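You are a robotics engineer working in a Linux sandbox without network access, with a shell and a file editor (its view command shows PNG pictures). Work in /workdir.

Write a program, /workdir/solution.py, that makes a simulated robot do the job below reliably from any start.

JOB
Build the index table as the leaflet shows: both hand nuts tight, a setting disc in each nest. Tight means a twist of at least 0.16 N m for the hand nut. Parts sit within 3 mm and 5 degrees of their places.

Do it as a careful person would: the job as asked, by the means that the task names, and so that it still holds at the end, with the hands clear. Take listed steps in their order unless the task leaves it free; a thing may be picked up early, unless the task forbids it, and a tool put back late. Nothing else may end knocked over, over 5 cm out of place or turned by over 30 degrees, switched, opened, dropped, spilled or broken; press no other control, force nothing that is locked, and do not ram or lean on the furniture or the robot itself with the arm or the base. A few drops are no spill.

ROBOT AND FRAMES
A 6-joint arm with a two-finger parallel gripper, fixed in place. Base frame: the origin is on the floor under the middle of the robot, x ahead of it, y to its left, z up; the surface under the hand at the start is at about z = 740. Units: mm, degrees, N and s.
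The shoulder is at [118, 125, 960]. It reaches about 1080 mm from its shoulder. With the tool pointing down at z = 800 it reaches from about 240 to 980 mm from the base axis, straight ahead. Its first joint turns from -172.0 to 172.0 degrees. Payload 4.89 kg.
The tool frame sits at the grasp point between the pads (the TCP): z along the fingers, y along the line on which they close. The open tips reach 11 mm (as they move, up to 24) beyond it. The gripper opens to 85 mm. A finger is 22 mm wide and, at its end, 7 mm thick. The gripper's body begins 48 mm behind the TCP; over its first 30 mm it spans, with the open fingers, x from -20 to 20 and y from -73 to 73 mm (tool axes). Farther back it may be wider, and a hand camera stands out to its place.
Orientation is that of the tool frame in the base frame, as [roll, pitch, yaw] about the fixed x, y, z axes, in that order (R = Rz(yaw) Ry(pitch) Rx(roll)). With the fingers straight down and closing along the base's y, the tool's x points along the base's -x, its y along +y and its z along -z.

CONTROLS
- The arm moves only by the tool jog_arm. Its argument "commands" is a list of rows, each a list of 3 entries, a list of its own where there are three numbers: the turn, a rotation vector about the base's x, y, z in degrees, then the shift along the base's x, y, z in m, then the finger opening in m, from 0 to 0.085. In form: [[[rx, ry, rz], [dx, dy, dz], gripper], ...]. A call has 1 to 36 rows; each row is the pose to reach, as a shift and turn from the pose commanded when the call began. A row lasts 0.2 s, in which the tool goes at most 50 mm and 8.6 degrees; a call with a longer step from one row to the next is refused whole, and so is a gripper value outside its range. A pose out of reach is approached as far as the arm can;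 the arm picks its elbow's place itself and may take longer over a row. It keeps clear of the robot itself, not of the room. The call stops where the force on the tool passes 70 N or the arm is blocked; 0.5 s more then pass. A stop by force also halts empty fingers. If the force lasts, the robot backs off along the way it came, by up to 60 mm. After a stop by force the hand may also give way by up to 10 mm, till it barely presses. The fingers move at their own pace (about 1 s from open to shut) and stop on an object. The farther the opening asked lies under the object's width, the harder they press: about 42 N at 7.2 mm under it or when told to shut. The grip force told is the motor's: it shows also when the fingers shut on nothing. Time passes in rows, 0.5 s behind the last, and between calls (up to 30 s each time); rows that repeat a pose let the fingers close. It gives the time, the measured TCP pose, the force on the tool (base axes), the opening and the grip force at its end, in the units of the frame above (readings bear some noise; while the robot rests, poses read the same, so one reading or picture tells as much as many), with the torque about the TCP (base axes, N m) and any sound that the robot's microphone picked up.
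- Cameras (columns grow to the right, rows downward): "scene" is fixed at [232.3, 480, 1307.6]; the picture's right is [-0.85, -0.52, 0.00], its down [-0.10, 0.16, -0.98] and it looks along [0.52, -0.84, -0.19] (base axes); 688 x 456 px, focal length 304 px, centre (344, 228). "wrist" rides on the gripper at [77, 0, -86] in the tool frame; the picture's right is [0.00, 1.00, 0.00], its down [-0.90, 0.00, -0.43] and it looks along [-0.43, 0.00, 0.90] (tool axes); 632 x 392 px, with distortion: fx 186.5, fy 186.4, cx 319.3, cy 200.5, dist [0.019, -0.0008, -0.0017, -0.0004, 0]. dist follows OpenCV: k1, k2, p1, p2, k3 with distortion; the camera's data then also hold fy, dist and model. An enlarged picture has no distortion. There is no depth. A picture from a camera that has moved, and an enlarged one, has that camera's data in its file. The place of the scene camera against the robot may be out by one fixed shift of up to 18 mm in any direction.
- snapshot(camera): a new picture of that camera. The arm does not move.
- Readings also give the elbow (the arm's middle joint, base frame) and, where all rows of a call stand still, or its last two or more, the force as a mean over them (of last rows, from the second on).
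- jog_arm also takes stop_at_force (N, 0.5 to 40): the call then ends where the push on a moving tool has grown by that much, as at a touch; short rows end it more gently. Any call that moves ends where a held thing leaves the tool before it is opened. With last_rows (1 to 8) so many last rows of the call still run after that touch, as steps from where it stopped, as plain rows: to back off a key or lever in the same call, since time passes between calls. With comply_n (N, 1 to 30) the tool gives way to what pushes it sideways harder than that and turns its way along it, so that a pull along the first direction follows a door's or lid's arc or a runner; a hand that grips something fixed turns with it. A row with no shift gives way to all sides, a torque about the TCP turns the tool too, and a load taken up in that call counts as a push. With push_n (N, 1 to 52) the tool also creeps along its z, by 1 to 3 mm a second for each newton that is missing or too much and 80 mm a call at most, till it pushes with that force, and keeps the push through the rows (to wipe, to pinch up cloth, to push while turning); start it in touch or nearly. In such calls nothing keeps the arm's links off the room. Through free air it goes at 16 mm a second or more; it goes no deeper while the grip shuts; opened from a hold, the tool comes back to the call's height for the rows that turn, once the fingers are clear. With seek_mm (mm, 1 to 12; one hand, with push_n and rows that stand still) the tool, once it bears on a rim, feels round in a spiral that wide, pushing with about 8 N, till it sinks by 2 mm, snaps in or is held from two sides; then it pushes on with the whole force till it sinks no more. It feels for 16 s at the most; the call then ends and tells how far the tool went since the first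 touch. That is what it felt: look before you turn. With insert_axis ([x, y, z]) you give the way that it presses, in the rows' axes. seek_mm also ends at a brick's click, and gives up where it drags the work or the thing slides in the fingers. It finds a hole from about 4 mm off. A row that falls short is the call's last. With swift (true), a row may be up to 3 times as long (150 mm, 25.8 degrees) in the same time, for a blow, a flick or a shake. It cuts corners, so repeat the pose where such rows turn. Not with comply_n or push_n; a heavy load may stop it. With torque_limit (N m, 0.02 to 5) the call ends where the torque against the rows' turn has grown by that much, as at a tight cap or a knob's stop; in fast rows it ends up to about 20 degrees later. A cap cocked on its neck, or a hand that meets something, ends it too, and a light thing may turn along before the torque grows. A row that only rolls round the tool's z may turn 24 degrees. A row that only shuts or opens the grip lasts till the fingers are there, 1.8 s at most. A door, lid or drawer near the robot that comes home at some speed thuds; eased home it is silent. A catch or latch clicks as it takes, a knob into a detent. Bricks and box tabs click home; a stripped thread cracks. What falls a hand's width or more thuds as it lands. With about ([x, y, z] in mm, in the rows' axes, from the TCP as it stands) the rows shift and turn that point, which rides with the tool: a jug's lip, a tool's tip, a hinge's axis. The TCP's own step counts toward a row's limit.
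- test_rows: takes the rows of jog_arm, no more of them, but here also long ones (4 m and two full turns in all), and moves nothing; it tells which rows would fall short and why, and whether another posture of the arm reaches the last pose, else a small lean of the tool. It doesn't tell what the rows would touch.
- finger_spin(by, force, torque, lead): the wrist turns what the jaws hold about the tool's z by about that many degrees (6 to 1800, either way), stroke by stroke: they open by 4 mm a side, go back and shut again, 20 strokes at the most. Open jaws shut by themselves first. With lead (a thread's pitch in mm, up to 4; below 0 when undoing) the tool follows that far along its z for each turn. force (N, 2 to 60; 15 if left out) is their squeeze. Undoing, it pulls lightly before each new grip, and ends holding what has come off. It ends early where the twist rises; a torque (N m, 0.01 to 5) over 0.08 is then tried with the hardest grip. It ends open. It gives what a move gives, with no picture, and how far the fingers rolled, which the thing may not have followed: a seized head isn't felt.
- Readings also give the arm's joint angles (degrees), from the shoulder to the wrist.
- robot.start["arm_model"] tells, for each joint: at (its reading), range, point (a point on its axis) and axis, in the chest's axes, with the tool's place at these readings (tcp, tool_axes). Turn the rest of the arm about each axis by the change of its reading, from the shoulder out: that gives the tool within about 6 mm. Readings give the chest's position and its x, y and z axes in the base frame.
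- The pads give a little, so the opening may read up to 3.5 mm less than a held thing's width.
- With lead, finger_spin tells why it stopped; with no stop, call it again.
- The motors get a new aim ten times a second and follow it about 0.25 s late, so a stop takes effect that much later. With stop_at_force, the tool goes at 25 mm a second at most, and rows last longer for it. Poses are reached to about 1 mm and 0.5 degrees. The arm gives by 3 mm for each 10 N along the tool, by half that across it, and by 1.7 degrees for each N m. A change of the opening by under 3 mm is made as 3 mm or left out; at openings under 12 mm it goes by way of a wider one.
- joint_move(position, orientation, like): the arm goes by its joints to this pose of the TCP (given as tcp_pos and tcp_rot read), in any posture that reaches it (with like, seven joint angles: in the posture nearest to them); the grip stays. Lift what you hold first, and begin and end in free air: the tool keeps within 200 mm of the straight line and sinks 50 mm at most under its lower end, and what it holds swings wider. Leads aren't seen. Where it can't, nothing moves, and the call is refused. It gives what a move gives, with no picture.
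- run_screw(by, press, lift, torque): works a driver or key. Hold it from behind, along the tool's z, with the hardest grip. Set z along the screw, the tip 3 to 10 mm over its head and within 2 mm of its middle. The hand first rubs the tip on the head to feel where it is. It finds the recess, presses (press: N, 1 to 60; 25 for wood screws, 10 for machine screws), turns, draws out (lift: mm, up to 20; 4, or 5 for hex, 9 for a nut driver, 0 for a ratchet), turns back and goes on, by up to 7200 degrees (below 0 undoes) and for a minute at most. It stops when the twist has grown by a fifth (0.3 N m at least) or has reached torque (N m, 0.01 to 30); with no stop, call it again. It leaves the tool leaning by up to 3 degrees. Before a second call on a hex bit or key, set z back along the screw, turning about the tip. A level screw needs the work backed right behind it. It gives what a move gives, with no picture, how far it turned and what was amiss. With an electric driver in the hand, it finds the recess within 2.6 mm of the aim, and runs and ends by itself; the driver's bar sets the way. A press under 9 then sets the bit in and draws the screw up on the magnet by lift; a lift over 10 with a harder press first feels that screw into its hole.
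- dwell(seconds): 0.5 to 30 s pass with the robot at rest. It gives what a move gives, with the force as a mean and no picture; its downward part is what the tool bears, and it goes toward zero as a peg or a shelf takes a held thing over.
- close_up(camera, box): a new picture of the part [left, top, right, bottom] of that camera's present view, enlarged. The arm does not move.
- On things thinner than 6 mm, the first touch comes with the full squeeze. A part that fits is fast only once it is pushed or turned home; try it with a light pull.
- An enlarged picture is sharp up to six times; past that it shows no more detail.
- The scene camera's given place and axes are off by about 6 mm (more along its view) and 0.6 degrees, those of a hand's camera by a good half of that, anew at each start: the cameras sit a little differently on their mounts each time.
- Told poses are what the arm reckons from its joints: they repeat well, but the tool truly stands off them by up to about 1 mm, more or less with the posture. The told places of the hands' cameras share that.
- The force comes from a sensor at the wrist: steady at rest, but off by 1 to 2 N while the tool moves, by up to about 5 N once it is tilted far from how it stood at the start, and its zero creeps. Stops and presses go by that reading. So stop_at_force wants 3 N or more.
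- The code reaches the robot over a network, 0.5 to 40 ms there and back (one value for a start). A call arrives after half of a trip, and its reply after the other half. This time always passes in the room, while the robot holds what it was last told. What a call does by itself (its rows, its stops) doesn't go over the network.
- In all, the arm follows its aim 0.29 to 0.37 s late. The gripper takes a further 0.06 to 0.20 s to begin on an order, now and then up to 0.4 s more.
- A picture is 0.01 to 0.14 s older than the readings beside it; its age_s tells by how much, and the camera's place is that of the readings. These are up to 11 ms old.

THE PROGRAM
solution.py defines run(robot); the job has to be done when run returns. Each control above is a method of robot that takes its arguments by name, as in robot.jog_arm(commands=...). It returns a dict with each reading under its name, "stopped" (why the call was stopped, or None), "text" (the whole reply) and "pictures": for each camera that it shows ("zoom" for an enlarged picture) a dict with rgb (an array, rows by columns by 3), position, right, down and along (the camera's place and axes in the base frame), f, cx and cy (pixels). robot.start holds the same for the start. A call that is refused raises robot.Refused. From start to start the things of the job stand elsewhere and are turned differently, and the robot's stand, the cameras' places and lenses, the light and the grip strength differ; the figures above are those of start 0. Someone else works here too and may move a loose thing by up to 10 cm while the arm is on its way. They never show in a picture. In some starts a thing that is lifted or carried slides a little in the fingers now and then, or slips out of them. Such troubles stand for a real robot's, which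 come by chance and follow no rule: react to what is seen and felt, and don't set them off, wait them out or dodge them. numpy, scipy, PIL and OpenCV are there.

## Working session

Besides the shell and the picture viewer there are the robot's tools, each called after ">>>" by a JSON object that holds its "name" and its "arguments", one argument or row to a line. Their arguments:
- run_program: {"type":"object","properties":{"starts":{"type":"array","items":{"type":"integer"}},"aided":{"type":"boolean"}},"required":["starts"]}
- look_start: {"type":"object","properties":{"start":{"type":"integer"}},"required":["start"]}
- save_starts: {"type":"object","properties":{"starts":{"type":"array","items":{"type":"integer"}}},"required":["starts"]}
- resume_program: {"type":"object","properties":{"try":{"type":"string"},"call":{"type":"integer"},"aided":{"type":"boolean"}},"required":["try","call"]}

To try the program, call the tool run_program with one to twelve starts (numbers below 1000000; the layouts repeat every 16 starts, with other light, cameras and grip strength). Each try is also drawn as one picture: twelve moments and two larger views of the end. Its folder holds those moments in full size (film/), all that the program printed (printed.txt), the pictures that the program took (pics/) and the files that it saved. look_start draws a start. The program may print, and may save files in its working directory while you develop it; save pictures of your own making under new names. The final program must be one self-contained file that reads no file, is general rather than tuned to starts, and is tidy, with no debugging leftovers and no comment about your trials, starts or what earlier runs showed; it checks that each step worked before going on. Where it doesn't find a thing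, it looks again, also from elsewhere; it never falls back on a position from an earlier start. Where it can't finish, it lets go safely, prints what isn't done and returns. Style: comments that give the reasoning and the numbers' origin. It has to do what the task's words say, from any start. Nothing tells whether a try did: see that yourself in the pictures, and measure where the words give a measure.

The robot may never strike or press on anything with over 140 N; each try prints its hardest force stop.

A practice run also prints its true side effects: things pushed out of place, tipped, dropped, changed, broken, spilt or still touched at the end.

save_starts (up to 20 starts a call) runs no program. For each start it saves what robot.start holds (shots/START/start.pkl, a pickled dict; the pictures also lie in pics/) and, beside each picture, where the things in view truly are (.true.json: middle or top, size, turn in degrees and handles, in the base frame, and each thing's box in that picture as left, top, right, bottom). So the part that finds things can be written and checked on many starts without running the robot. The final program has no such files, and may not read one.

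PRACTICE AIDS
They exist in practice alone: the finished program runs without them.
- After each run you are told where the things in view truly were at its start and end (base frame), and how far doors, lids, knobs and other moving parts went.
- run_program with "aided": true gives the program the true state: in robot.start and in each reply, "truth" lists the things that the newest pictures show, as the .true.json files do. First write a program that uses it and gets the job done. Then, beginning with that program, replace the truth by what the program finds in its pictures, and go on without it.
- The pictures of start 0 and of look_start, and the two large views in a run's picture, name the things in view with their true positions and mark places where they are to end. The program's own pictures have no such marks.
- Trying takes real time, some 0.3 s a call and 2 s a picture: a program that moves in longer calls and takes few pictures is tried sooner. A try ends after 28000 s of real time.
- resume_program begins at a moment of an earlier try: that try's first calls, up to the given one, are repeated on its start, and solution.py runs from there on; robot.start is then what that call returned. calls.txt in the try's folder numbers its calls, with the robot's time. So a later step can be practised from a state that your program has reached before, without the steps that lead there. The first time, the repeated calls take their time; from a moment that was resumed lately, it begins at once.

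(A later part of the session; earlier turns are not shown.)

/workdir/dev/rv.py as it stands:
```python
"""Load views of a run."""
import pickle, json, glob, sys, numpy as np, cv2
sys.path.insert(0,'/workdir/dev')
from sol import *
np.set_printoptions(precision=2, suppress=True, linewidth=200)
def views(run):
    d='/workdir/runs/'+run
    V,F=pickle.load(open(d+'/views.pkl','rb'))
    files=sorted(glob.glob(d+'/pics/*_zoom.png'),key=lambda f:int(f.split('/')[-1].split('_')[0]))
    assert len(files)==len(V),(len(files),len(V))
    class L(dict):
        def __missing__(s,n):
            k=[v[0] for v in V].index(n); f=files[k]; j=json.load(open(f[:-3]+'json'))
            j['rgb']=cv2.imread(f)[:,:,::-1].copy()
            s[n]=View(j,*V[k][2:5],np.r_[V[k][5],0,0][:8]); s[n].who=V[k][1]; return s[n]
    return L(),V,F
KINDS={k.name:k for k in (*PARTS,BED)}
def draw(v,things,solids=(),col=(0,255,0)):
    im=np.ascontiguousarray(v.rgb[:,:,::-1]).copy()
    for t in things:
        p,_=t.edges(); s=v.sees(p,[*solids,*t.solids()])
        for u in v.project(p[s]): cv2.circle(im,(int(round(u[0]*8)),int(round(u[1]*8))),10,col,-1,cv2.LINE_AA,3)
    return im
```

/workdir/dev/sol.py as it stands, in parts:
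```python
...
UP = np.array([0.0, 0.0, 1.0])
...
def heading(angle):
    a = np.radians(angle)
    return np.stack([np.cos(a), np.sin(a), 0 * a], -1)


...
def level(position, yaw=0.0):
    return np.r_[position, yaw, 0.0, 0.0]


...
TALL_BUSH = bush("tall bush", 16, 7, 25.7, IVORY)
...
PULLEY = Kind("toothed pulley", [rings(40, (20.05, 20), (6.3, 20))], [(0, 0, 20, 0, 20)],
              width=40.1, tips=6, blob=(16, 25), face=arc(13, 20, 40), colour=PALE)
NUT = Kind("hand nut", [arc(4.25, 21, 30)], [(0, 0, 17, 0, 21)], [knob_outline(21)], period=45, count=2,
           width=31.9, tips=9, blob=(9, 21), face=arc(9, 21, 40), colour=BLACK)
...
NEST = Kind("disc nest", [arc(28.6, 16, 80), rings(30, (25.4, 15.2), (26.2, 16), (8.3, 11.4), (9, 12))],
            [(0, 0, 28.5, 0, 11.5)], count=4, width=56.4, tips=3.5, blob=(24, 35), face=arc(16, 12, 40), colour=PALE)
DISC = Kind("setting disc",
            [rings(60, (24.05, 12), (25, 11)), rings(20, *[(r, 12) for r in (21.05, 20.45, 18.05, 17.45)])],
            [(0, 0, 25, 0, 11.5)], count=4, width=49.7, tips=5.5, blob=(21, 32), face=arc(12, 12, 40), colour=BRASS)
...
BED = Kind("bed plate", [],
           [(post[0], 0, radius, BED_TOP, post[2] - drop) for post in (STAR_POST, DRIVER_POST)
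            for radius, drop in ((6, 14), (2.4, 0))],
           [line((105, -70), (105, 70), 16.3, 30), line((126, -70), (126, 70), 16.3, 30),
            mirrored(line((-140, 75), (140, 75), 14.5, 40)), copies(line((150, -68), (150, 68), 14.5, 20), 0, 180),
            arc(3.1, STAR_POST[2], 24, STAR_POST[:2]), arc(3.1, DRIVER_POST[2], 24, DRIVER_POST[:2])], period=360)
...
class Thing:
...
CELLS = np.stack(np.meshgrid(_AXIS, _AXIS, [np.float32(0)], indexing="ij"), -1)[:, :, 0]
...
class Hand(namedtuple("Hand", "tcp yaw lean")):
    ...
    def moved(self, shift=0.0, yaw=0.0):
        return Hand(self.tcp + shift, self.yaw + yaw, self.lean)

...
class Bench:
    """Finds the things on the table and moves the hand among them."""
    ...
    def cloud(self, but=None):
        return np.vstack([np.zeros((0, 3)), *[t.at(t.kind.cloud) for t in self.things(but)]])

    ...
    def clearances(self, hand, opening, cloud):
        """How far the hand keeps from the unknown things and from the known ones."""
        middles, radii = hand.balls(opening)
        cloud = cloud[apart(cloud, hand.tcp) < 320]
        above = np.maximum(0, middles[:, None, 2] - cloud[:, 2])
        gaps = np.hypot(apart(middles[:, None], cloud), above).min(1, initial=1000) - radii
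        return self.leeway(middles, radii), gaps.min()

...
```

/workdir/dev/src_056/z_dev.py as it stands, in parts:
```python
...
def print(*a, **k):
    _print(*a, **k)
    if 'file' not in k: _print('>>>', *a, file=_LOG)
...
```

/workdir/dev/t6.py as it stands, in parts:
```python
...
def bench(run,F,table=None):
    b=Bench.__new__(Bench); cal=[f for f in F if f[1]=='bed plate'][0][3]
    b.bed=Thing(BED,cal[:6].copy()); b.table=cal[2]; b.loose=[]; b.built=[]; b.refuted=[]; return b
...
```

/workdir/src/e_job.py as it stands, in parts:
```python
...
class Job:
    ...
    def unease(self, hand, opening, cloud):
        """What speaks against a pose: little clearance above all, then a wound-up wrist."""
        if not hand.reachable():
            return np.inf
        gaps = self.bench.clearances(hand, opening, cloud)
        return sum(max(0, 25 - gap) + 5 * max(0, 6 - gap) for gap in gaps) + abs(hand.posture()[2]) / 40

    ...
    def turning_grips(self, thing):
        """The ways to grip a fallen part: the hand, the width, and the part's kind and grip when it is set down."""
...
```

>>> {"name": "run_program", "arguments": {
  "starts": [52,53,54,55,56,57,58,59,60,61,62,63]
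}}

```text
start 52: the program ran to its end; ended at 1311 s after 677 calls; force stops 0; side effects: none; picture: runs/056_start52/film.png
truly, at the start (base frame, mm): bed plate middle [505.0, -515.0, 788.0], turned -132.0 degrees; short bush middle [460.0, -290.0, 745.0], turned 110.0 degrees; tall bush middle [332.0, -325.0, 748.0], turned -167.0 degrees; driver wheel middle [150.0, -559.0, 759.0], turned -34.0 degrees; star wheel middle [339.0, -697.0, 755.0], turned -119.0 degrees; toothed pulley middle [238.0, -455.0, 750.0], turned 50.0 degrees; dial plate middle [604.0, -206.0, 753.0], turned -137.0 degrees; disc nest middle [934.0, -371.0, 748.0], turned 15.0 degrees; setting disc middle [212.0, -735.0, 746.0], turned 41.0 degrees; disc nest middle [423.0, -367.0, 748.0], turned -129.0 degrees; setting disc middle [65.0, -806.0, 746.0], turned -162.0 degrees; disc nest middle [787.0, -143.0, 748.0], turned 55.0 degrees; setting disc middle [297.0, -971.0, 746.0], turned -105.0 degrees; disc nest middle [717.0, -35.0, 748.0], turned 31.0 degrees; setting disc middle [302.0, -834.0, 746.0], turned 61.0 degrees; hand nut middle [93.0, -717.0, 750.0], turned -6.0 degrees
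truly, at the end (base frame, mm): bed plate middle [505.0, -515.0, 788.0], turned -132.0 degrees; driver wheel middle [464.0, -561.0, 786.0], turned -132.0 degrees; toothed pulley middle [471.0, -553.0, 808.0], turned 136.0 degrees; dial plate middle [541.0, -474.0, 810.0], turned -132.0 degrees; disc nest middle [593.0, -471.0, 813.0], turned 45.0 degrees; setting disc middle [543.0, -526.0, 823.0], turned 40.0 degrees; disc nest middle [544.0, -526.0, 813.0], turned -160.0 degrees; setting disc middle [489.0, -476.0, 823.0], turned -70.0 degrees; disc nest middle [538.0, -422.0, 813.0], turned 25.0 degrees; setting disc middle [538.0, -422.0, 823.0], turned -76.0 degrees; disc nest middle [489.0, -477.0, 813.0], turned 51.0 degrees; setting disc middle [593.0, -472.0, 823.0], turned 136.0 degrees; hand nut middle [541.0, -474.0, 834.0], turned 24.0 degrees; hand nut middle [471.0, -552.0, 829.0], turned -127.0 degrees; leaflet middle [614.0, -721.0, 873.0], turned -134.0 degrees
tall bush: the part left the fingers
tall bush: the fingers met something on the way down
tall bush: the fingers met something on the way down
tall bush: the fingers met something on the way down
tall bush: the fingers met something on the way down
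tall bush: the fingers met something on the way down
setting disc 4: the part left the fingers
All steps are done.

start 53: the program ran to its end; ended at 725 s after 436 calls; force stops 0; side effects: none; picture: runs/056_start53/film.png
truly, at the start (base frame, mm): bed plate middle [475.0, -542.0, 788.0], turned -130.0 degrees; short bush middle [470.0, -718.0, 745.0], turned -26.0 degrees; tall bush middle [397.0, -395.0, 748.0], turned 116.0 degrees; driver wheel middle [132.0, -655.0, 759.0], turned -21.0 degrees; star wheel middle [352.0, -772.0, 755.0], turned -130.0 degrees; toothed pulley middle [347.0, -421.0, 750.0], turned 44.0 degrees; dial plate middle [581.0, -257.0, 753.0], turned -129.0 degrees; disc nest middle [778.0, -123.0, 748.0], turned -74.0 degrees; setting disc middle [56.0, -802.0, 746.0], turned -84.0 degrees; disc nest middle [804.0, -480.0, 748.0], turned -24.0 degrees; setting disc middle [219.0, -802.0, 746.0], turned -126.0 degrees; disc nest middle [758.0, -301.0, 748.0], turned 61.0 degrees; setting disc middle [382.0, -968.0, 746.0], turned 60.0 degrees; disc nest middle [703.0, -423.0, 748.0], turned -42.0 degrees; setting disc middle [292.0, -929.0, 746.0], turned -154.0 degrees; hand nut middle [206.0, -519.0, 750.0], turned 133.0 degrees
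truly, at the end (base frame, mm): bed plate middle [475.0, -542.0, 788.0], turned -130.0 degrees; driver wheel middle [436.0, -589.0, 786.0], turned -130.0 degrees; toothed pulley middle [443.0, -580.0, 808.0], turned 138.0 degrees; dial plate middle [510.0, -500.0, 810.0], turned -129.0 degrees; disc nest middle [458.0, -505.0, 813.0], turned -59.0 degrees; setting disc middle [458.0, -504.0, 823.0], turned 5.0 degrees; disc nest middle [562.0, -494.0, 813.0], turned 21.0 degrees; setting disc middle [515.0, -551.0, 823.0], turned -95.0 degrees; disc nest middle [505.0, -448.0, 813.0], turned 31.0 degrees; setting disc middle [505.0, -448.0, 823.0], turned 79.0 degrees; disc nest middle [515.0, -551.0, 813.0], turned -57.0 degrees; setting disc middle [562.0, -494.0, 823.0], turned -109.0 degrees; hand nut middle [510.0, -499.0, 834.0], turned 149.0 degrees; hand nut middle [443.0, -580.0, 829.0], turned 15.0 degrees; leaflet middle [642.0, -783.0, 873.0], turned -142.0 degrees
All steps are done.

start 54: the program ran to its end; ended at 691 s after 424 calls; force stops 0; side effects: none; picture: runs/056_start54/film.png
truly, at the start (base frame, mm): bed plate middle [502.0, -498.0, 788.0], turned -137.0 degrees; short bush middle [695.0, -490.0, 745.0], turned 46.0 degrees; tall bush middle [478.0, -301.0, 748.0], turned -100.0 degrees; driver wheel middle [226.0, -604.0, 759.0], turned -136.0 degrees; star wheel middle [355.0, -729.0, 755.0], turned -127.0 degrees; toothed pulley middle [273.0, -478.0, 750.0], turned -65.0 degrees; dial plate middle [651.0, -175.0, 753.0], turned 40.0 degrees; disc nest middle [699.0, -362.0, 748.0], turned 23.0 degrees; setting disc middle [182.0, -867.0, 746.0], turned -17.0 degrees; disc nest middle [843.0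, -399.0, 748.0], turned 37.0 degrees; setting disc middle [427.0, -883.0, 746.0], turned 179.0 degrees; disc nest middle [758.0, -77.0, 748.0], turned 127.0 degrees; setting disc middle [157.0, -731.0, 746.0], turned 172.0 degrees; disc nest middle [822.0, -306.0, 748.0], turned 39.0 degrees; setting disc middle [581.0, -592.0, 746.0], turned -40.0 degrees; hand nut middle [117.0, -665.0, 750.0], turned -136.0 degrees
truly, at the end (base frame, mm): bed plate middle [502.0, -498.0, 788.0], turned -137.0 degrees; driver wheel middle [457.0, -539.0, 786.0], turned -137.0 degrees; toothed pulley middle [465.0, -532.0, 808.0], turned 40.0 degrees; dial plate middle [542.0, -460.0, 810.0], turned 43.0 degrees; disc nest middle [540.0, -512.0, 813.0], turned 7.0 degrees; setting disc middle [490.0, -459.0, 823.0], turned 58.0 degrees; disc nest middle [594.0, -463.0, 813.0], turned 67.0 degrees; setting disc middle [594.0, -463.0, 823.0], turned -121.0 degrees; disc nest middle [490.0, -459.0, 813.0], turned 127.0 degrees; setting disc middle [543.0, -409.0, 823.0], turned -158.0 degrees; disc nest middle [544.0, -409.0, 813.0], turned 9.0 degrees; setting disc middle [540.0, -512.0, 823.0], turned -25.0 degrees; hand nut middle [542.0, -460.0, 834.0], turned -114.0 degrees; hand nut middle [465.0, -532.0, 829.0], turned 5.0 degrees; leaflet middle [743.0, -683.0, 873.0], turned -136.0 degrees
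All steps are done.

start 55: the program ran to its end; ended at 773 s after 475 calls; force stops 0; side effects: none; picture: runs/056_start55/film.png
truly, at the start (base frame, mm): bed plate middle [437.0, -552.0, 788.0], turned -159.0 degrees; short bush middle [322.0, -400.0, 745.0], turned 156.0 degrees; tall bush middle [408.0, -353.0, 748.0], turned 51.0 degrees; driver wheel middle [140.0, -650.0, 759.0], turned -128.0 degrees; star wheel middle [249.0, -766.0, 755.0], turned -43.0 degrees; toothed pulley middle [291.0, -451.0, 750.0], turned -124.0 degrees; dial plate middle [557.0, -243.0, 753.0], turned 48.0 degrees; disc nest middle [861.0, -410.0, 748.0], turned 98.0 degrees; setting disc middle [106.0, -870.0, 746.0], turned 40.0 degrees; disc nest middle [637.0, -426.0, 748.0], turned -115.0 degrees; setting disc middle [-8.0, -773.0, 746.0], turned 26.0 degrees; disc nest middle [756.0, -345.0, 748.0], turned -28.0 degrees; setting disc middle [435.0, -917.0, 746.0], turned 149.0 degrees; disc nest middle [862.0, -248.0, 748.0], turned -79.0 degrees; setting disc middle [172.0, -913.0, 746.0], turned -66.0 degrees; hand nut middle [179.0, -518.0, 750.0], turned 89.0 degrees
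truly, at the end (base frame, mm): bed plate middle [437.0, -552.0, 788.0], turned -160.0 degrees; driver wheel middle [380.0, -573.0, 786.0], turned -159.0 degrees; star wheel middle [489.0, -533.0, 788.0], turned -70.0 degrees; toothed pulley middle [390.0, -569.0, 808.0], turned -71.0 degrees; dial plate middle [488.0, -533.0, 810.0], turned 21.0 degrees; disc nest middle [509.0, -486.0, 813.0], turned 68.0 degrees; setting disc middle [509.0, -486.0, 823.0], turned 60.0 degrees; disc nest middle [467.0, -581.0, 813.0], turned -145.0 degrees; setting disc middle [440.0, -512.0, 823.0], turned 86.0 degrees; disc nest middle [536.0, -555.0, 813.0], turned -33.0 degrees; setting disc middle [467.0, -580.0, 823.0], turned 149.0 degrees; disc nest middle [441.0, -512.0, 813.0], turned -83.0 degrees; setting disc middle [535.0, -555.0, 823.0], turned 5.0 degrees; hand nut middle [488.0, -533.0, 834.0], turned 103.0 degrees; hand nut middle [390.0, -570.0, 829.0], turned 87.0 degrees; leaflet middle [686.0, -746.0, 873.0], turned -124.0 degrees
disc nest 2: the part left the fingers
All steps are done.

start 56: the program ran to its end; ended at 703 s after 442 calls; force stops 0; side effects: none; picture: runs/056_start56/film.png
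truly, at the start (base frame, mm): bed plate middle [508.0, -504.0, 788.0], turned -127.0 degrees; short bush middle [396.0, -347.0, 745.0], turned -156.0 degrees; tall bush middle [624.0, -576.0, 748.0], turned -5.0 degrees; driver wheel middle [174.0, -552.0, 759.0], turned 62.0 degrees; star wheel middle [334.0, -761.0, 755.0], turned 34.0 degrees; toothed pulley middle [441.0, -298.0, 750.0], turned 63.0 degrees; dial plate middle [650.0, -202.0, 753.0], turned -40.0 degrees; disc nest middle [719.0, -357.0, 748.0], turned 103.0 degrees; setting disc middle [73.0, -640.0, 746.0], turned -55.0 degrees; disc nest middle [816.0, -269.0, 748.0], turned -35.0 degrees; setting disc middle [144.0, -802.0, 746.0], turned -136.0 degrees; disc nest middle [873.0, -165.0, 748.0], turned 47.0 degrees; setting disc middle [224.0, -844.0, 746.0], turned -105.0 degrees; disc nest middle [913.0, -319.0, 748.0], turned 12.0 degrees; setting disc middle [106.0, -726.0, 746.0], turned 60.0 degrees; hand nut middle [531.0, -774.0, 750.0], turned 3.0 degrees
truly, at the end (base frame, mm): bed plate middle [508.0, -503.0, 788.0], turned -127.0 degrees; driver wheel middle [471.0, -553.0, 786.0], turned -127.0 degrees; toothed pulley middle [477.0, -544.0, 808.0], turned 145.0 degrees; dial plate middle [541.0, -460.0, 810.0], turned -36.0 degrees; disc nest middle [549.0, -511.0, 813.0], turned 73.0 degrees; setting disc middle [592.0, -451.0, 823.0], turned 35.0 degrees; disc nest middle [592.0, -451.0, 813.0], turned -5.0 degrees; setting disc middle [488.0, -468.0, 823.0], turned -62.0 degrees; disc nest middle [489.0, -468.0, 813.0], turned 77.0 degrees; setting disc middle [549.0, -511.0, 823.0], turned -75.0 degrees; disc nest middle [533.0, -409.0, 813.0], turned -18.0 degrees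; setting disc middle [532.0, -409.0, 823.0], turned 105.0 degrees; hand nut middle [541.0, -460.0, 834.0], turned -31.0 degrees; hand nut middle [477.0, -543.0, 829.0], turned -33.0 degrees; leaflet middle [777.0, -641.0, 873.0], turned -138.0 degrees
short bush: the short bush isn't where it was
All steps are done.

start 57: the program ran to its end; ended at 637 s after 411 calls; force stops 0; side effects: none; picture: runs/056_start57/film.png
truly, at the start (base frame, mm): bed plate middle [486.0, -453.0, 788.0], turned -127.0 degrees; short bush middle [574.0, -597.0, 745.0], turned -158.0 degrees; tall bush middle [485.0, -267.0, 748.0], turned 37.0 degrees; driver wheel middle [229.0, -598.0, 759.0], turned -135.0 degrees; star wheel middle [347.0, -677.0, 755.0], turned 42.0 degrees; toothed pulley middle [141.0, -541.0, 750.0], turned 24.0 degrees; dial plate middle [666.0, -232.0, 753.0], turned 136.0 degrees; disc nest middle [928.0, -237.0, 748.0], turned 59.0 degrees; setting disc middle [93.0, -758.0, 746.0], turned 132.0 degrees; disc nest middle [757.0, -318.0, 748.0], turned -135.0 degrees; setting disc middle [96.0, -642.0, 746.0], turned 91.0 degrees; disc nest middle [843.0, -459.0, 748.0], turned 16.0 degrees; setting disc middle [384.0, -790.0, 746.0], turned 141.0 degrees; disc nest middle [809.0, -94.0, 748.0], turned -143.0 degrees; setting disc middle [259.0, -776.0, 746.0], turned -178.0 degrees; hand nut middle [350.0, -344.0, 750.0], turned 148.0 degrees
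truly, at the end (base frame, mm): bed plate middle [486.0, -453.0, 788.0], turned -127.0 degrees; driver wheel middle [449.0, -502.0, 786.0], turned -127.0 degrees; toothed pulley middle [456.0, -493.0, 808.0], turned 144.0 degrees; dial plate middle [519.0, -409.0, 810.0], turned 143.0 degrees; disc nest middle [467.0, -416.0, 813.0], turned 73.0 degrees; setting disc middle [467.0, -417.0, 823.0], turned -138.0 degrees; disc nest middle [526.0, -460.0, 813.0], turned -150.0 degrees; setting disc middle [511.0, -358.0, 823.0], turned 136.0 degrees; disc nest middle [570.0, -402.0, 813.0], turned 46.0 degrees; setting disc middle [525.0, -460.0, 823.0], turned 155.0 degrees; disc nest middle [511.0, -357.0, 813.0], turned -173.0 degrees; setting disc middle [569.0, -402.0, 823.0], turned -103.0 degrees; hand nut middle [456.0, -493.0, 829.0], turned 151.0 degrees; hand nut middle [519.0, -409.0, 834.0], turned 149.0 degrees; leaflet middle [669.0, -729.0, 873.0], turned -131.0 degrees
All steps are done.

start 58: the program ran to its end; ended at 799 s after 460 calls; force stops 0; side effects: none; picture: runs/056_start58/film.png
truly, at the start (base frame, mm): bed plate middle [607.0, -487.0, 788.0], turned 37.0 degrees; short bush middle [636.0, -251.0, 745.0], turned 23.0 degrees; tall bush middle [443.0, -409.0, 748.0], turned -48.0 degrees; driver wheel middle [303.0, -540.0, 759.0], turned -141.0 degrees; star wheel middle [415.0, -663.0, 755.0], turned -127.0 degrees; toothed pulley middle [579.0, -293.0, 750.0], turned 10.0 degrees; dial plate middle [716.0, -152.0, 753.0], turned -49.0 degrees; disc nest middle [814.0, -385.0, 748.0], turned 163.0 degrees; setting disc middle [183.0, -620.0, 746.0], turned -164.0 degrees; disc nest middle [822.0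, -267.0, 748.0], turned -145.0 degrees; setting disc middle [278.0, -700.0, 746.0], turned 92.0 degrees; disc nest middle [913.0, -160.0, 748.0], turned 22.0 degrees; setting disc middle [296.0, -796.0, 746.0], turned -151.0 degrees; disc nest middle [890.0, -5.0, 748.0], turned 45.0 degrees; setting disc middle [470.0, -783.0, 746.0], turned -115.0 degrees; hand nut middle [388.0, -446.0, 750.0], turned -14.0 degrees
truly, at the end (base frame, mm): bed plate middle [607.0, -487.0, 788.0], turned 37.0 degrees; driver wheel middle [656.0, -450.0, 786.0], turned 37.0 degrees; star wheel middle [564.0, -520.0, 788.0], turned -143.0 degrees; toothed pulley middle [648.0, -457.0, 808.0], turned -52.0 degrees; dial plate middle [564.0, -520.0, 810.0], turned -53.0 degrees; disc nest middle [571.0, -469.0, 813.0], turned 148.0 degrees; setting disc middle [615.0, -528.0, 823.0], turned -104.0 degrees; disc nest middle [512.0, -513.0, 813.0], turned -130.0 degrees; setting disc middle [512.0, -513.0, 823.0], turned 152.0 degrees; disc nest middle [556.0, -572.0, 813.0], turned -8.0 degrees; setting disc middle [557.0, -572.0, 823.0], turned -136.0 degrees; disc nest middle [616.0, -528.0, 813.0], turned 30.0 degrees; setting disc middle [572.0, -469.0, 823.0], turned -146.0 degrees; hand nut middle [647.0, -457.0, 829.0], turned 28.0 degrees; hand nut middle [564.0, -520.0, 834.0], turned 60.0 degrees; leaflet middle [753.0, -674.0, 873.0], turned -135.0 degrees
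All steps are done.

start 59: the program ran to its end; ended at 742 s after 435 calls; force stops 0; side effects: none; picture: runs/056_start59/film.png
truly, at the start (base frame, mm): bed plate middle [543.0, -378.0, 788.0], turned 45.0 degrees; short bush middle [550.0, -195.0, 745.0], turned 157.0 degrees; tall bush middle [707.0, -433.0, 748.0], turned -132.0 degrees; driver wheel middle [269.0, -495.0, 759.0], turned 134.0 degrees; star wheel middle [441.0, -621.0, 755.0], turned -119.0 degrees; toothed pulley middle [342.0, -358.0, 750.0], turned -37.0 degrees; dial plate middle [659.0, -102.0, 753.0], turned -136.0 degrees; disc nest middle [956.0, -284.0, 748.0], turned 55.0 degrees; setting disc middle [174.0, -614.0, 746.0], turned 132.0 degrees; disc nest middle [798.0, -281.0, 748.0], turned 34.0 degrees; setting disc middle [235.0, -834.0, 746.0], turned -152.0 degrees; disc nest middle [940.0, -115.0, 748.0], turned 7.0 degrees; setting disc middle [317.0, -696.0, 746.0], turned 0.0 degrees; disc nest middle [842.0, -154.0, 748.0], turned 98.0 degrees; setting disc middle [445.0, -832.0, 746.0], turned 37.0 degrees; hand nut middle [424.0, -288.0, 750.0], turned -119.0 degrees
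truly, at the end (base frame, mm): bed plate middle [543.0, -378.0, 788.0], turned 45.0 degrees; driver wheel middle [587.0, -335.0, 786.0], turned 44.0 degrees; star wheel middle [504.0, -417.0, 788.0], turned -135.0 degrees; toothed pulley middle [579.0, -343.0, 808.0], turned -44.0 degrees; dial plate middle [504.0, -417.0, 810.0], turned -135.0 degrees; disc nest middle [505.0, -469.0, 813.0], turned 26.0 degrees; setting disc middle [453.0, -416.0, 823.0], turned 177.0 degrees; disc nest middle [504.0, -365.0, 813.0], turned 19.0 degrees; setting disc middle [556.0, -417.0, 823.0], turned -77.0 degrees; disc nest middle [557.0, -417.0, 813.0], turned 22.0 degrees; setting disc middle [504.0, -365.0, 823.0], turned 30.0 degrees; disc nest middle [453.0, -417.0, 813.0], turned 113.0 degrees; setting disc middle [505.0, -468.0, 823.0], turned 52.0 degrees; hand nut middle [579.0, -342.0, 829.0], turned -113.0 degrees; hand nut middle [504.0, -416.0, 834.0], turned -68.0 degrees; leaflet middle [818.0, -532.0, 873.0], turned -141.0 degrees
All steps are done.

start 60: the program ran to its end; ended at 1002 s after 584 calls; force stops 0; side effects: none; picture: runs/056_start60/film.png
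truly, at the start (base frame, mm): bed plate middle [423.0, -514.0, 788.0], turned -138.0 degrees; short bush middle [517.0, -330.0, 745.0], turned -132.0 degrees; tall bush middle [369.0, -277.0, 748.0], turned 72.0 degrees; driver wheel middle [151.0, -613.0, 759.0], turned -135.0 degrees; star wheel middle [304.0, -923.0, 755.0], turned -53.0 degrees; toothed pulley middle [298.0, -401.0, 750.0], turned -153.0 degrees; dial plate middle [578.0, -220.0, 753.0], turned -130.0 degrees; disc nest middle [670.0, -387.0, 748.0], turned -145.0 degrees; setting disc middle [79.0, -766.0, 746.0], turned 102.0 degrees; disc nest middle [427.0, -322.0, 748.0], turned 43.0 degrees; setting disc middle [2.0, -825.0, 746.0], turned -94.0 degrees; disc nest middle [842.0, -372.0, 748.0], turned -19.0 degrees; setting disc middle [272.0, -737.0, 746.0], turned -119.0 degrees; disc nest middle [672.0, -82.0, 748.0], turned -58.0 degrees; setting disc middle [142.0, -944.0, 746.0], turned -22.0 degrees; hand nut middle [16.0, -657.0, 750.0], turned 72.0 degrees
truly, at the end (base frame, mm): bed plate middle [423.0, -514.0, 788.0], turned -138.0 degrees; driver wheel middle [377.0, -555.0, 786.0], turned -138.0 degrees; toothed pulley middle [386.0, -548.0, 808.0], turned -50.0 degrees; dial plate middle [464.0, -477.0, 810.0], turned -139.0 degrees; disc nest middle [515.0, -481.0, 813.0], turned -102.0 degrees; setting disc middle [515.0, -481.0, 823.0], turned 176.0 degrees; disc nest middle [460.0, -529.0, 813.0], turned 42.0 degrees; setting disc middle [411.0, -473.0, 823.0], turned -19.0 degrees; disc nest middle [467.0, -425.0, 813.0], turned -35.0 degrees; setting disc middle [460.0, -529.0, 823.0], turned -103.0 degrees; disc nest middle [412.0, -474.0, 813.0], turned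 -43.0 degrees; setting disc middle [467.0, -425.0, 823.0], turned 8.0 degrees; hand nut middle [464.0, -477.0, 834.0], turned 112.0 degrees; hand nut middle [386.0, -548.0, 829.0], turned 47.0 degrees; leaflet middle [654.0, -680.0, 873.0], turned -139.0 degrees
star wheel: the star wheel didn't go home
dial plate: the part left the fingers
disc nest 2: the disc nest stuck on the way down
disc nest 3: the part left the fingers
All steps are done.

start 61: the program ran to its end; ended at 750 s after 439 calls; force stops 0; side effects: none; picture: runs/056_start61/film.png
truly, at the start (base frame, mm): bed plate middle [519.0, -533.0, 788.0], turned -136.0 degrees; short bush middle [403.0, -456.0, 745.0], turned -115.0 degrees; tall bush middle [728.0, -458.0, 748.0], turned 3.0 degrees; driver wheel middle [222.0, -610.0, 759.0], turned 49.0 degrees; star wheel middle [379.0, -760.0, 755.0], turned -134.0 degrees; toothed pulley middle [114.0, -732.0, 750.0], turned -44.0 degrees; dial plate middle [618.0, -190.0, 753.0], turned 43.0 degrees; disc nest middle [685.0, -355.0, 748.0], turned -163.0 degrees; setting disc middle [92.0, -843.0, 746.0], turned -26.0 degrees; disc nest middle [838.0, -346.0, 748.0], turned -135.0 degrees; setting disc middle [231.0, -875.0, 746.0], turned -138.0 degrees; disc nest middle [861.0, -234.0, 748.0], turned -47.0 degrees; setting disc middle [224.0, -769.0, 746.0], turned 122.0 degrees; disc nest middle [788.0, -65.0, 748.0], turned -41.0 degrees; setting disc middle [32.0, -708.0, 746.0], turned 174.0 degrees; hand nut middle [346.0, -425.0, 750.0], turned -34.0 degrees
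truly, at the end (base frame, mm): bed plate middle [519.0, -533.0, 788.0], turned -136.0 degrees; driver wheel middle [475.0, -575.0, 786.0], turned -135.0 degrees; toothed pulley middle [483.0, -567.0, 808.0], turned 43.0 degrees; dial plate middle [559.0, -495.0, 810.0], turned 44.0 degrees; disc nest middle [558.0, -547.0, 813.0], turned 167.0 degrees; setting disc middle [507.0, -494.0, 823.0], turned 50.0 degrees; disc nest middle [611.0, -496.0, 813.0], turned -105.0 degrees; setting disc middle [611.0, -496.0, 823.0], turned -93.0 degrees; disc nest middle [560.0, -443.0, 813.0], turned -77.0 degrees; setting disc middle [558.0, -547.0, 823.0], turned 152.0 degrees; disc nest middle [507.0, -494.0, 813.0], turned -40.0 degrees; setting disc middle [560.0, -443.0, 823.0], turned -141.0 degrees; hand nut middle [483.0, -568.0, 829.0], turned -40.0 degrees; hand nut middle [559.0, -495.0, 834.0], turned 69.0 degrees; leaflet middle [660.0, -753.0, 873.0], turned -139.0 degrees
hand nut on the star post: the hand nut isn't between the fingers
All steps are done.

start 62: the program ran to its end; ended at 701 s after 442 calls; force stops 0; side effects: none; picture: runs/056_start62/film.png
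truly, at the start (base frame, mm): bed plate middle [451.0, -437.0, 788.0], turned -133.0 degrees; short bush middle [386.0, -225.0, 745.0], turned 161.0 degrees; tall bush middle [693.0, -401.0, 748.0], turned -14.0 degrees; driver wheel middle [243.0, -679.0, 759.0], turned 144.0 degrees; star wheel middle [335.0, -903.0, 755.0], turned 143.0 degrees; toothed pulley middle [200.0, -450.0, 750.0], turned -62.0 degrees; dial plate middle [600.0, -220.0, 753.0], turned -136.0 degrees; disc nest middle [884.0, -161.0, 748.0], turned 132.0 degrees; setting disc middle [143.0, -837.0, 746.0], turned -133.0 degrees; disc nest middle [749.0, -331.0, 748.0], turned -136.0 degrees; setting disc middle [72.0, -747.0, 746.0], turned 166.0 degrees; disc nest middle [824.0, -235.0, 748.0], turned -135.0 degrees; setting disc middle [455.0, -642.0, 746.0], turned 37.0 degrees; disc nest middle [705.0, -86.0, 748.0], turned -56.0 degrees; setting disc middle [464.0, -833.0, 746.0], turned -13.0 degrees; hand nut middle [241.0, -392.0, 750.0], turned 19.0 degrees
truly, at the end (base frame, mm): bed plate middle [451.0, -437.0, 788.0], turned -133.0 degrees; driver wheel middle [410.0, -482.0, 786.0], turned -133.0 degrees; toothed pulley middle [417.0, -473.0, 808.0], turned 45.0 degrees; dial plate middle [489.0, -396.0, 810.0], turned -133.0 degrees; disc nest middle [437.0, -398.0, 813.0], turned 147.0 degrees; setting disc middle [437.0, -399.0, 823.0], turned -58.0 degrees; disc nest middle [490.0, -449.0, 813.0], turned -152.0 degrees; setting disc middle [487.0, -345.0, 823.0], turned -150.0 degrees; disc nest middle [541.0, -395.0, 813.0], turned -135.0 degrees; setting disc middle [491.0, -449.0, 823.0], turned 36.0 degrees; disc nest middle [487.0, -345.0, 813.0], turned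 -87.0 degrees; setting disc middle [540.0, -395.0, 823.0], turned 46.0 degrees; hand nut middle [489.0, -396.0, 834.0], turned 71.0 degrees; hand nut middle [417.0, -473.0, 829.0], turned -131.0 degrees; leaflet middle [726.0, -614.0, 873.0], turned -141.0 degrees
All steps are done.

start 63: the program ran to its end; ended at 895 s after 513 calls; force stops 0; side effects: none; picture: runs/056_start63/film.png
truly, at the start (base frame, mm): bed plate middle [427.0, -520.0, 788.0], turned 44.0 degrees; short bush middle [409.0, -317.0, 745.0], turned -47.0 degrees; tall bush middle [436.0, -713.0, 748.0], turned -10.0 degrees; driver wheel middle [217.0, -676.0, 759.0], turned 134.0 degrees; star wheel middle [146.0, -864.0, 755.0], turned 72.0 degrees; toothed pulley middle [579.0, -583.0, 750.0], turned -150.0 degrees; dial plate middle [566.0, -300.0, 753.0], turned -48.0 degrees; disc nest middle [648.0, -442.0, 748.0], turned -117.0 degrees; setting disc middle [37.0, -676.0, 746.0], turned 169.0 degrees; disc nest middle [661.0, -158.0, 748.0], turned 159.0 degrees; setting disc middle [-50.0, -840.0, 746.0], turned -157.0 degrees; disc nest middle [751.0, -285.0, 748.0], turned 132.0 degrees; setting disc middle [323.0, -769.0, 746.0], turned 14.0 degrees; disc nest middle [809.0, -589.0, 748.0], turned 39.0 degrees; setting disc middle [400.0, -969.0, 746.0], turned -91.0 degrees; hand nut middle [266.0, -499.0, 750.0], turned 37.0 degrees
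truly, at the end (base frame, mm): bed plate middle [427.0, -520.0, 788.0], turned 44.0 degrees; driver wheel middle [471.0, -477.0, 786.0], turned 44.0 degrees; toothed pulley middle [463.0, -485.0, 808.0], turned -134.0 degrees; dial plate middle [387.0, -558.0, 810.0], turned -46.0 degrees; disc nest middle [389.0, -507.0, 813.0], turned -146.0 degrees; setting disc middle [335.0, -557.0, 823.0], turned -131.0 degrees; disc nest middle [439.0, -559.0, 813.0], turned 174.0 degrees; setting disc middle [440.0, -559.0, 823.0], turned -98.0 degrees; disc nest middle [387.0, -610.0, 813.0], turned 87.0 degrees; setting disc middle [388.0, -506.0, 823.0], turned 29.0 degrees; disc nest middle [336.0, -557.0, 813.0], turned -54.0 degrees; setting disc middle [386.0, -610.0, 823.0], turned -76.0 degrees; hand nut middle [463.0, -485.0, 829.0], turned 141.0 degrees; hand nut middle [387.0, -558.0, 834.0], turned 52.0 degrees; leaflet middle [610.0, -789.0, 873.0], turned -130.0 degrees
dial plate: the dial plate isn't where it was
All steps are done.
```

```bash
cd /workdir && ls runs/056_start52 runs/056_start52/film | head -40; ls runs/056_start52/pics | wc -l; cat runs/056_start52/printed.txt; ls runs/056_start52/pics | sed -n 1,200p | tr '\n' ' ' | cut -c1-1800
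```

```text
runs/056_start52:
calls.txt
film
film.png
pics
printed.txt
solution.py

runs/056_start52/film:
00_0s.png
01_47s.png
02_89s.png
03_148s.png
04_221s.png
05_317s.png
06_439s.png
07_611s.png
08_838s.png
09_981s.png
10_1147s.png
11_1311s.png
402
tall bush: the part left the fingers
tall bush: the fingers met something on the way down
tall bush: the fingers met something on the way down
tall bush: the fingers met something on the way down
tall bush: the fingers met something on the way down
tall bush: the fingers met something on the way down
setting disc 4: the part left the fingers
All steps are done.
000_scene.json 000_scene.png 000_wrist.json 000_wrist.png 002_zoom.json 002_zoom.png 005_zoom.json 005_zoom.png 007_zoom.json 007_zoom.png 010_zoom.json 010_zoom.png 012_zoom.json 012_zoom.png 015_zoom.json 015_zoom.png 017_zoom.json 017_zoom.png 020_zoom.json 020_zoom.png 022_zoom.json 022_zoom.png 025_zoom.json 025_zoom.png 028_zoom.json 028_zoom.png 031_zoom.json 031_zoom.png 039_zoom.json 039_zoom.png 041_zoom.json 041_zoom.png 044_zoom.json 044_zoom.png 047_zoom.json 047_zoom.png 050_zoom.json 050_zoom.png 052_zoom.json 052_zoom.png 055_zoom.json 055_zoom.png 056_zoom.json 056_zoom.png 060_zoom.json 060_zoom.png 063_zoom.json 063_zoom.png 065_zoom.json 065_zoom.png 066_zoom.json 066_zoom.png 069_zoom.json 069_zoom.png 078_zoom.json 078_zoom.png 080_zoom.json 080_zoom.png 082_zoom.json 082_zoom.png 085_zoom.json 085_zoom.png 087_zoom.json 087_zoom.png 090_zoom.json 090_zoom.png 092_zoom.json 092_zoom.png 093_zoom.json 093_zoom.png 097_zoom.json 097_zoom.png 099_zoom.json 099_zoom.png 102_zoom.json 102_zoom.png 103_zoom.json 103_zoom.png 105_zoom.json 105_zoom.png 114_zoom.json 114_zoom.png 116_zoom.json 116_zoom.png 118_zoom.json 118_zoom.png 121_zoom.json 121_zoom.png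 123_zoom.json 123_zoom.png 125_zoom.json 125_zoom.png 128_zoom.json 128_zoom.png 129_zoom.json 129_zoom.png 132_zoom.json 132_zoom.png 135_zoom.json 135_zoom.png 137_zoom.json 137_zoom.png 138_zoom.json 138_zoom.png 141_zoom.json 141_zoom.png 149_zoom.json 149_zoom.png 151_zoom.json 151_zoom.png 153_zoom.json 153_zoom.png 155_zoom.json 155_zoom.png 158_zoom.json 158_zoom.png 160_zoom.json 160_zoom.png 162_zoom.json 162_zoom.png 163_zoom.json 163_zoom.png 167_zoom.json 167_zoom.png 169_zoom.json 169_zoom.png 171_zoom.json 171_zoom.png 172_zoom.json 172_zoom.png 175_zoom.json 175_zoom.png 181_zoom.json 
```

View /workdir/runs/056_start52/film.png

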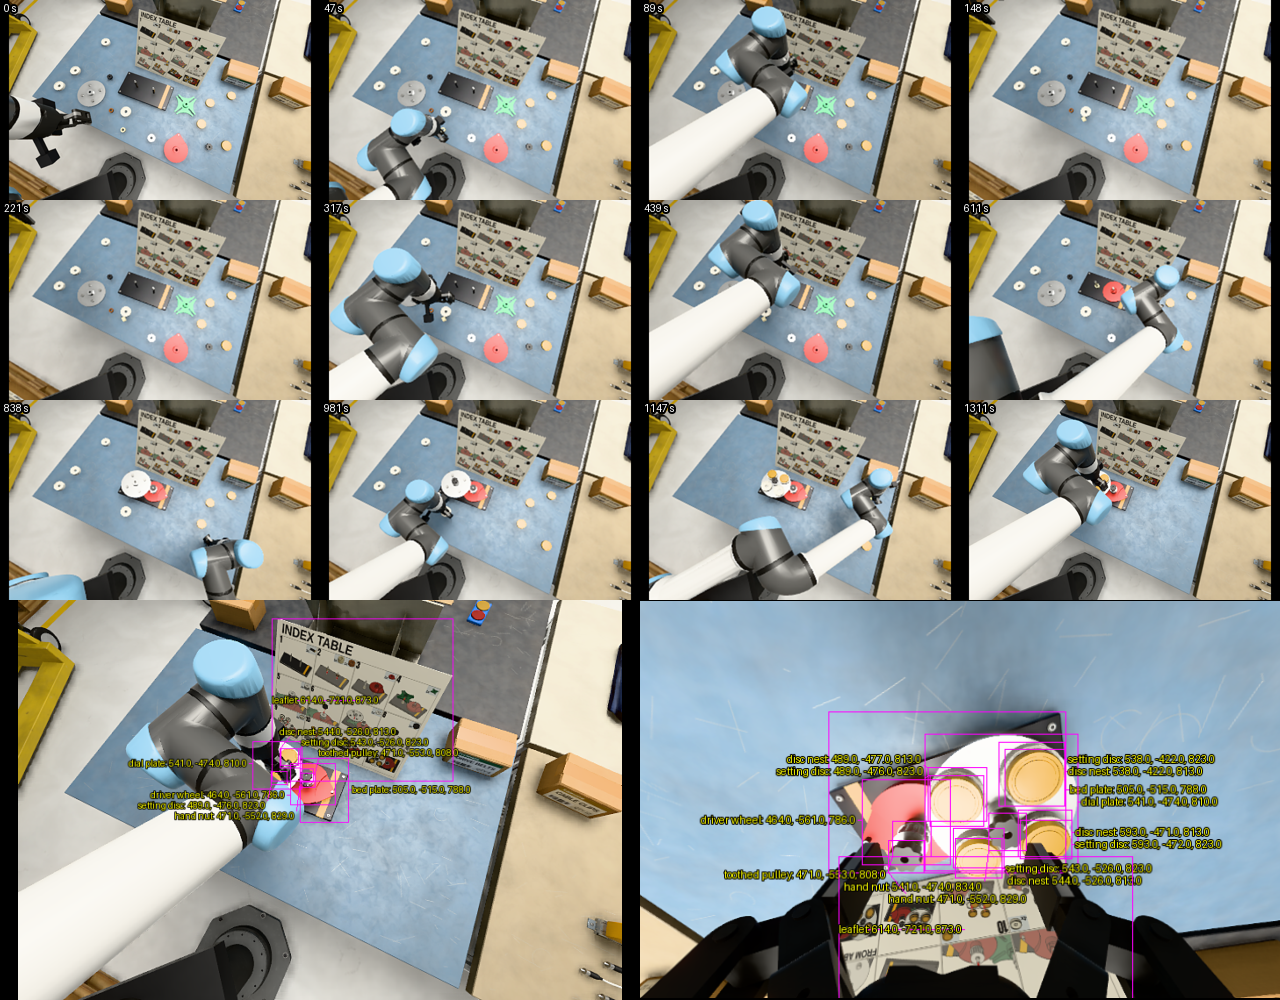

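```bash
cd /workdir && python3 - <<'EOF'
import cv2, numpy as np, glob
fs=sorted(glob.glob('runs/056_start52/pics/*_zoom.png'), key=lambda f:int(f.split('/')[-1].split('_')[0]))
ns=[int(f.split('/')[-1].split('_')[0]) for f in fs]
print([n for n in ns if 170<n<300])
L=open('runs/056_start52/calls.txt').read().split('\n')
want=[69,105,141,175]+[n for n in ns if 205<n<300 and (n+1 not in ns) and (n+2 not in ns) and (n+3 not in ns)][:8]
ims=[]
for n in want:
    im=cv2.resize(cv2.imread(f'runs/056_start52/pics/{n:03d}_zoom.png'),(400,248)); cv2.putText(im,str(n),(5,25),0,0.8,(0,0,255),2); ims.append(im)
while len(ims)%4: ims.append(ims[0]*0)
cv2.imwrite('/tmp/m.png',np.vstack([np.hstack(ims[k:k+4]) for k in range(0,len(ims),4)]))
EOF
```

```text
[171, 172, 175, 181, 184, 186, 188, 190, 193, 195, 196, 199, 202, 204, 205, 207, 215, 217, 219, 221, 224, 226, 228, 229, 232, 235, 237, 238, 240, 251, 262, 265, 268, 269, 276, 278, 281, 284, 285, 291, 293, 297]
```

View /tmp/m.png

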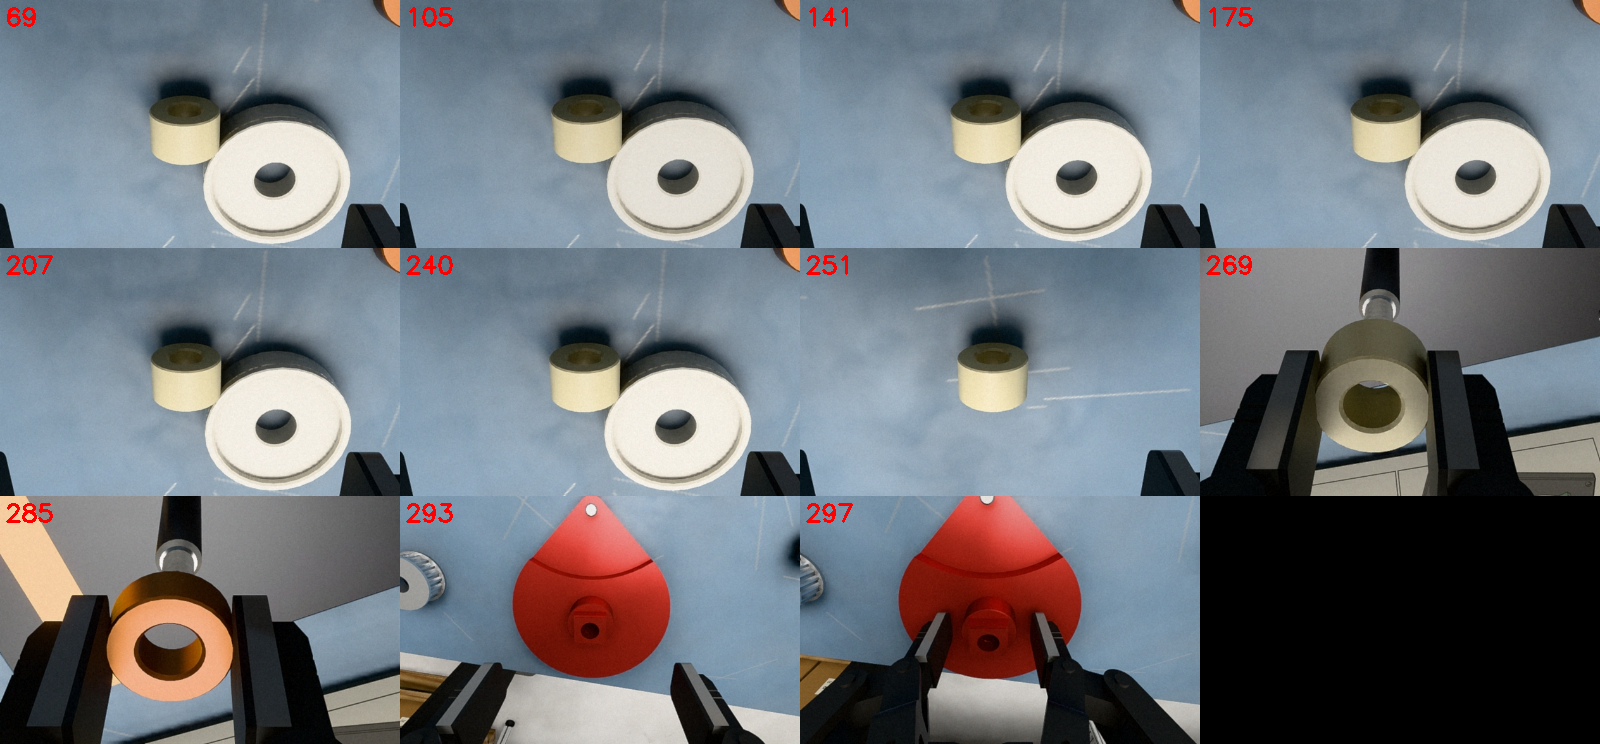

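```bash
cd /workdir/dev && cat > t40.py <<'EOF'
from rv import *
class A: pass
def job(things):
    j=Job.__new__(Job); b=Bench.__new__(Bench); j.bench=b; j.shunned=[]
    b.table=740.; b.bed=Thing(BED,level(np.array([505,-515,740.]),-132)); b.built=[]; b.loose=things
    b.room=np.full(CELLS.shape[:2],1000.); return j
for kind in (TALL_BUSH,NUT,PULLEY,DISC):
  for gap in (0,6,12,20):
    s=''
    for rel in (90,60,30,0):
        k=kind.on_side; r=kind.width/2
        th=Thing(k,level(np.array([400,-340,740.]),40))
        d=heading(40+rel); reach=min(r/max(abs(np.sin(np.radians(rel))),1e-3), kind.height/2/max(abs(np.cos(np.radians(rel))),1e-3))
        nest=Thing(NEST,level(th.pose[:3]+(reach+28.6+gap)*d)); j=job([th,nest]); cloud=j.bench.cloud(but=th)
        o=[(j.unease(h,w+16,cloud)+j.unease(h.moved(45*UP),w+16,cloud)+abs(h.lean+g.lean)/5, j.bench.clearances(h,w+16,cloud)[1], h.lean==g.lean) for h,w,t,g in j.turning_grips(th)]
        a=min(x for x in o if not x[2]); f=min(x for x in o if x[2])
        s+=' | %d: across %3.0f (%4.1f) faces %3.0f (%4.1f)'%(rel,a[0],a[1],f[0],f[1])
    print(kind.name[:6],gap,s)
EOF
python3 t40.py
```

```text
tall b 0  | 90: across  79 (-3.2) faces  17 ( 8.1) | 60: across  55 ( 1.5) faces  38 ( 7.3) | 30: across  24 ( 6.2) faces  57 (-0.3) | 0: across  16 (14.7) faces  54 ( 0.2)
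tall b 6  | 90: across  66 (-1.0) faces  12 (13.1) | 60: across  33 ( 4.5) faces  26 ( 5.0) | 30: across  20 ( 9.8) faces  52 ( 0.5) | 0: across  11 (19.6) faces  54 ( 0.2)
tall b 12  | 90: across  72 (-2.0) faces   7 (18.4) | 60: across  22 ( 8.0) faces  16 ( 9.9) | 30: across  16 (14.0) faces  45 ( 3.4) | 0: across   6 (24.5) faces  59 (-0.7)
tall b 20  | 90: across  32 ( 5.2) faces   1 (25.8) | 60: across  16 (14.1) faces   8 (17.3) | 30: across   9 (20.8) faces  22 ( 5.5) | 0: across   5 (31.5) faces  28 ( 4.6)
hand n 0  | 90: across  79 (-2.6) faces  13 (12.9) | 60: across  75 (-2.0) faces  27 ( 4.8) | 30: across  68 (-0.8) faces  39 ( 2.7) | 0: across  27 ( 6.0) faces  37 ( 3.1)
hand n 6  | 90: across  68 (-1.1) faces   8 (17.8) | 60: across  67 (-0.9) faces  16 ( 9.2) | 30: across  73 (-1.9) faces  35 ( 3.3) | 0: across  24 ( 8.8) faces  37 ( 3.1)
hand n 12  | 90: across  78 (-2.7) faces   3 (22.9) | 60: across  72 (-1.7) faces  12 (13.8) | 30: across  56 ( 1.2) faces  29 ( 6.1) | 0: across  20 (12.9) faces  40 ( 2.6)
hand n 20  | 90: across  32 ( 5.2) faces   1 (30.1) | 60: across  39 ( 4.1) faces   5 (20.8) | 30: across  27 ( 6.1) faces  17 ( 8.1) | 0: across  15 (18.6) faces  19 ( 6.5)
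toothe 0  | 90: across  57 ( 1.0) faces   8 (17.9) | 60: across  54 ( 1.6) faces  16 ( 9.1) | 30: across  56 ( 1.2) faces  19 ( 6.8) | 0: across  24 ( 9.7) faces  18 ( 7.1)
toothe 6  | 90: across  53 ( 1.7) faces   3 (22.5) | 60: across  59 ( 0.6) faces  13 (12.8) | 30: across  56 ( 1.3) faces  18 ( 7.3) | 0: across  20 (13.4) faces  18 ( 7.1)
toothe 12  | 90: across  58 ( 0.9) faces   1 (27.6) | 60: across  59 ( 0.7) faces   8 (17.1) | 30: across  46 ( 2.9) faces  19 ( 7.0) | 0: across  16 (16.8) faces  19 ( 6.7)
toothe 20  | 90: across  27 ( 6.5) faces   1 (34.7) | 60: across  37 ( 4.4) faces   2 (23.8) | 30: across  25 ( 8.3) faces  15 (10.7) | 0: across  11 (22.1) faces  16 ( 9.5)
settin 0  | 90: across  27 ( 6.1) faces   3 (22.4) | 60: across  27 ( 6.6) faces  14 (11.1) | 30: across  16 (14.0) faces  14 (11.2) | 0: across   5 (25.2) faces  14 (11.2)
settin 6  | 90: across  27 ( 6.5) faces   1 (27.2) | 60: across  26 ( 8.2) faces  13 (12.2) | 30: across  13 (17.5) faces  14 (11.2) | 0: across   5 (29.1) faces  14 (11.2)
settin 12  | 90: across  27 ( 6.1) faces   1 (32.4) | 60: across  23 ( 7.4) faces  11 (14.9) | 30: across  10 (20.4) faces  14 (11.1) | 0: across   5 (33.2) faces  15 (11.0)
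settin 20  | 90: across  23 ( 7.6) faces   1 (39.3) | 60: across  18 (12.3) faces   5 (20.3) | 30: across   5 (24.8) faces  12 (13.2) | 0: across   5 (39.1) faces  12 (13.1)
```

```bash
cd /workdir && python3 - <<'EOF'
import cv2, numpy as np, glob
fs=sorted(glob.glob('runs/056_start60/pics/*_zoom.png'), key=lambda f:int(f.split('/')[-1].split('_')[0]))
ns=[int(f.split('/')[-1].split('_')[0]) for f in fs]
print(ns)
EOF
```

```text
[2, 5, 7, 10, 12, 15, 17, 20, 22, 25, 29, 32, 40, 44, 48, 49, 56, 59, 63, 67, 68, 75, 78, 82, 85, 86, 95, 98, 101, 109, 112, 116, 117, 148, 150, 152, 154, 157, 159, 161, 162, 167, 169, 172, 176, 177, 183, 185, 189, 192, 193, 196, 200, 203, 206, 209, 210, 282, 284, 286, 289, 296, 298, 300, 302, 305, 307, 309, 310, 314, 316, 320, 323, 324, 330, 332, 335, 339, 340, 410, 412, 415, 418, 421, 422, 428, 430, 433, 436, 437, 448, 450, 452, 454, 456, 459, 461, 462, 466, 468, 471, 474, 475, 481, 484, 487, 493, 495, 497, 499, 501, 504, 506, 507, 511, 515, 517, 520, 523, 524, 530, 533, 536, 539, 540, 546, 548, 551, 554, 555, 561, 564, 567, 570, 571, 577, 580, 583, 589, 593, 596, 597, 603, 605, 608, 611, 612, 618, 620, 625, 629, 633, 637]
```

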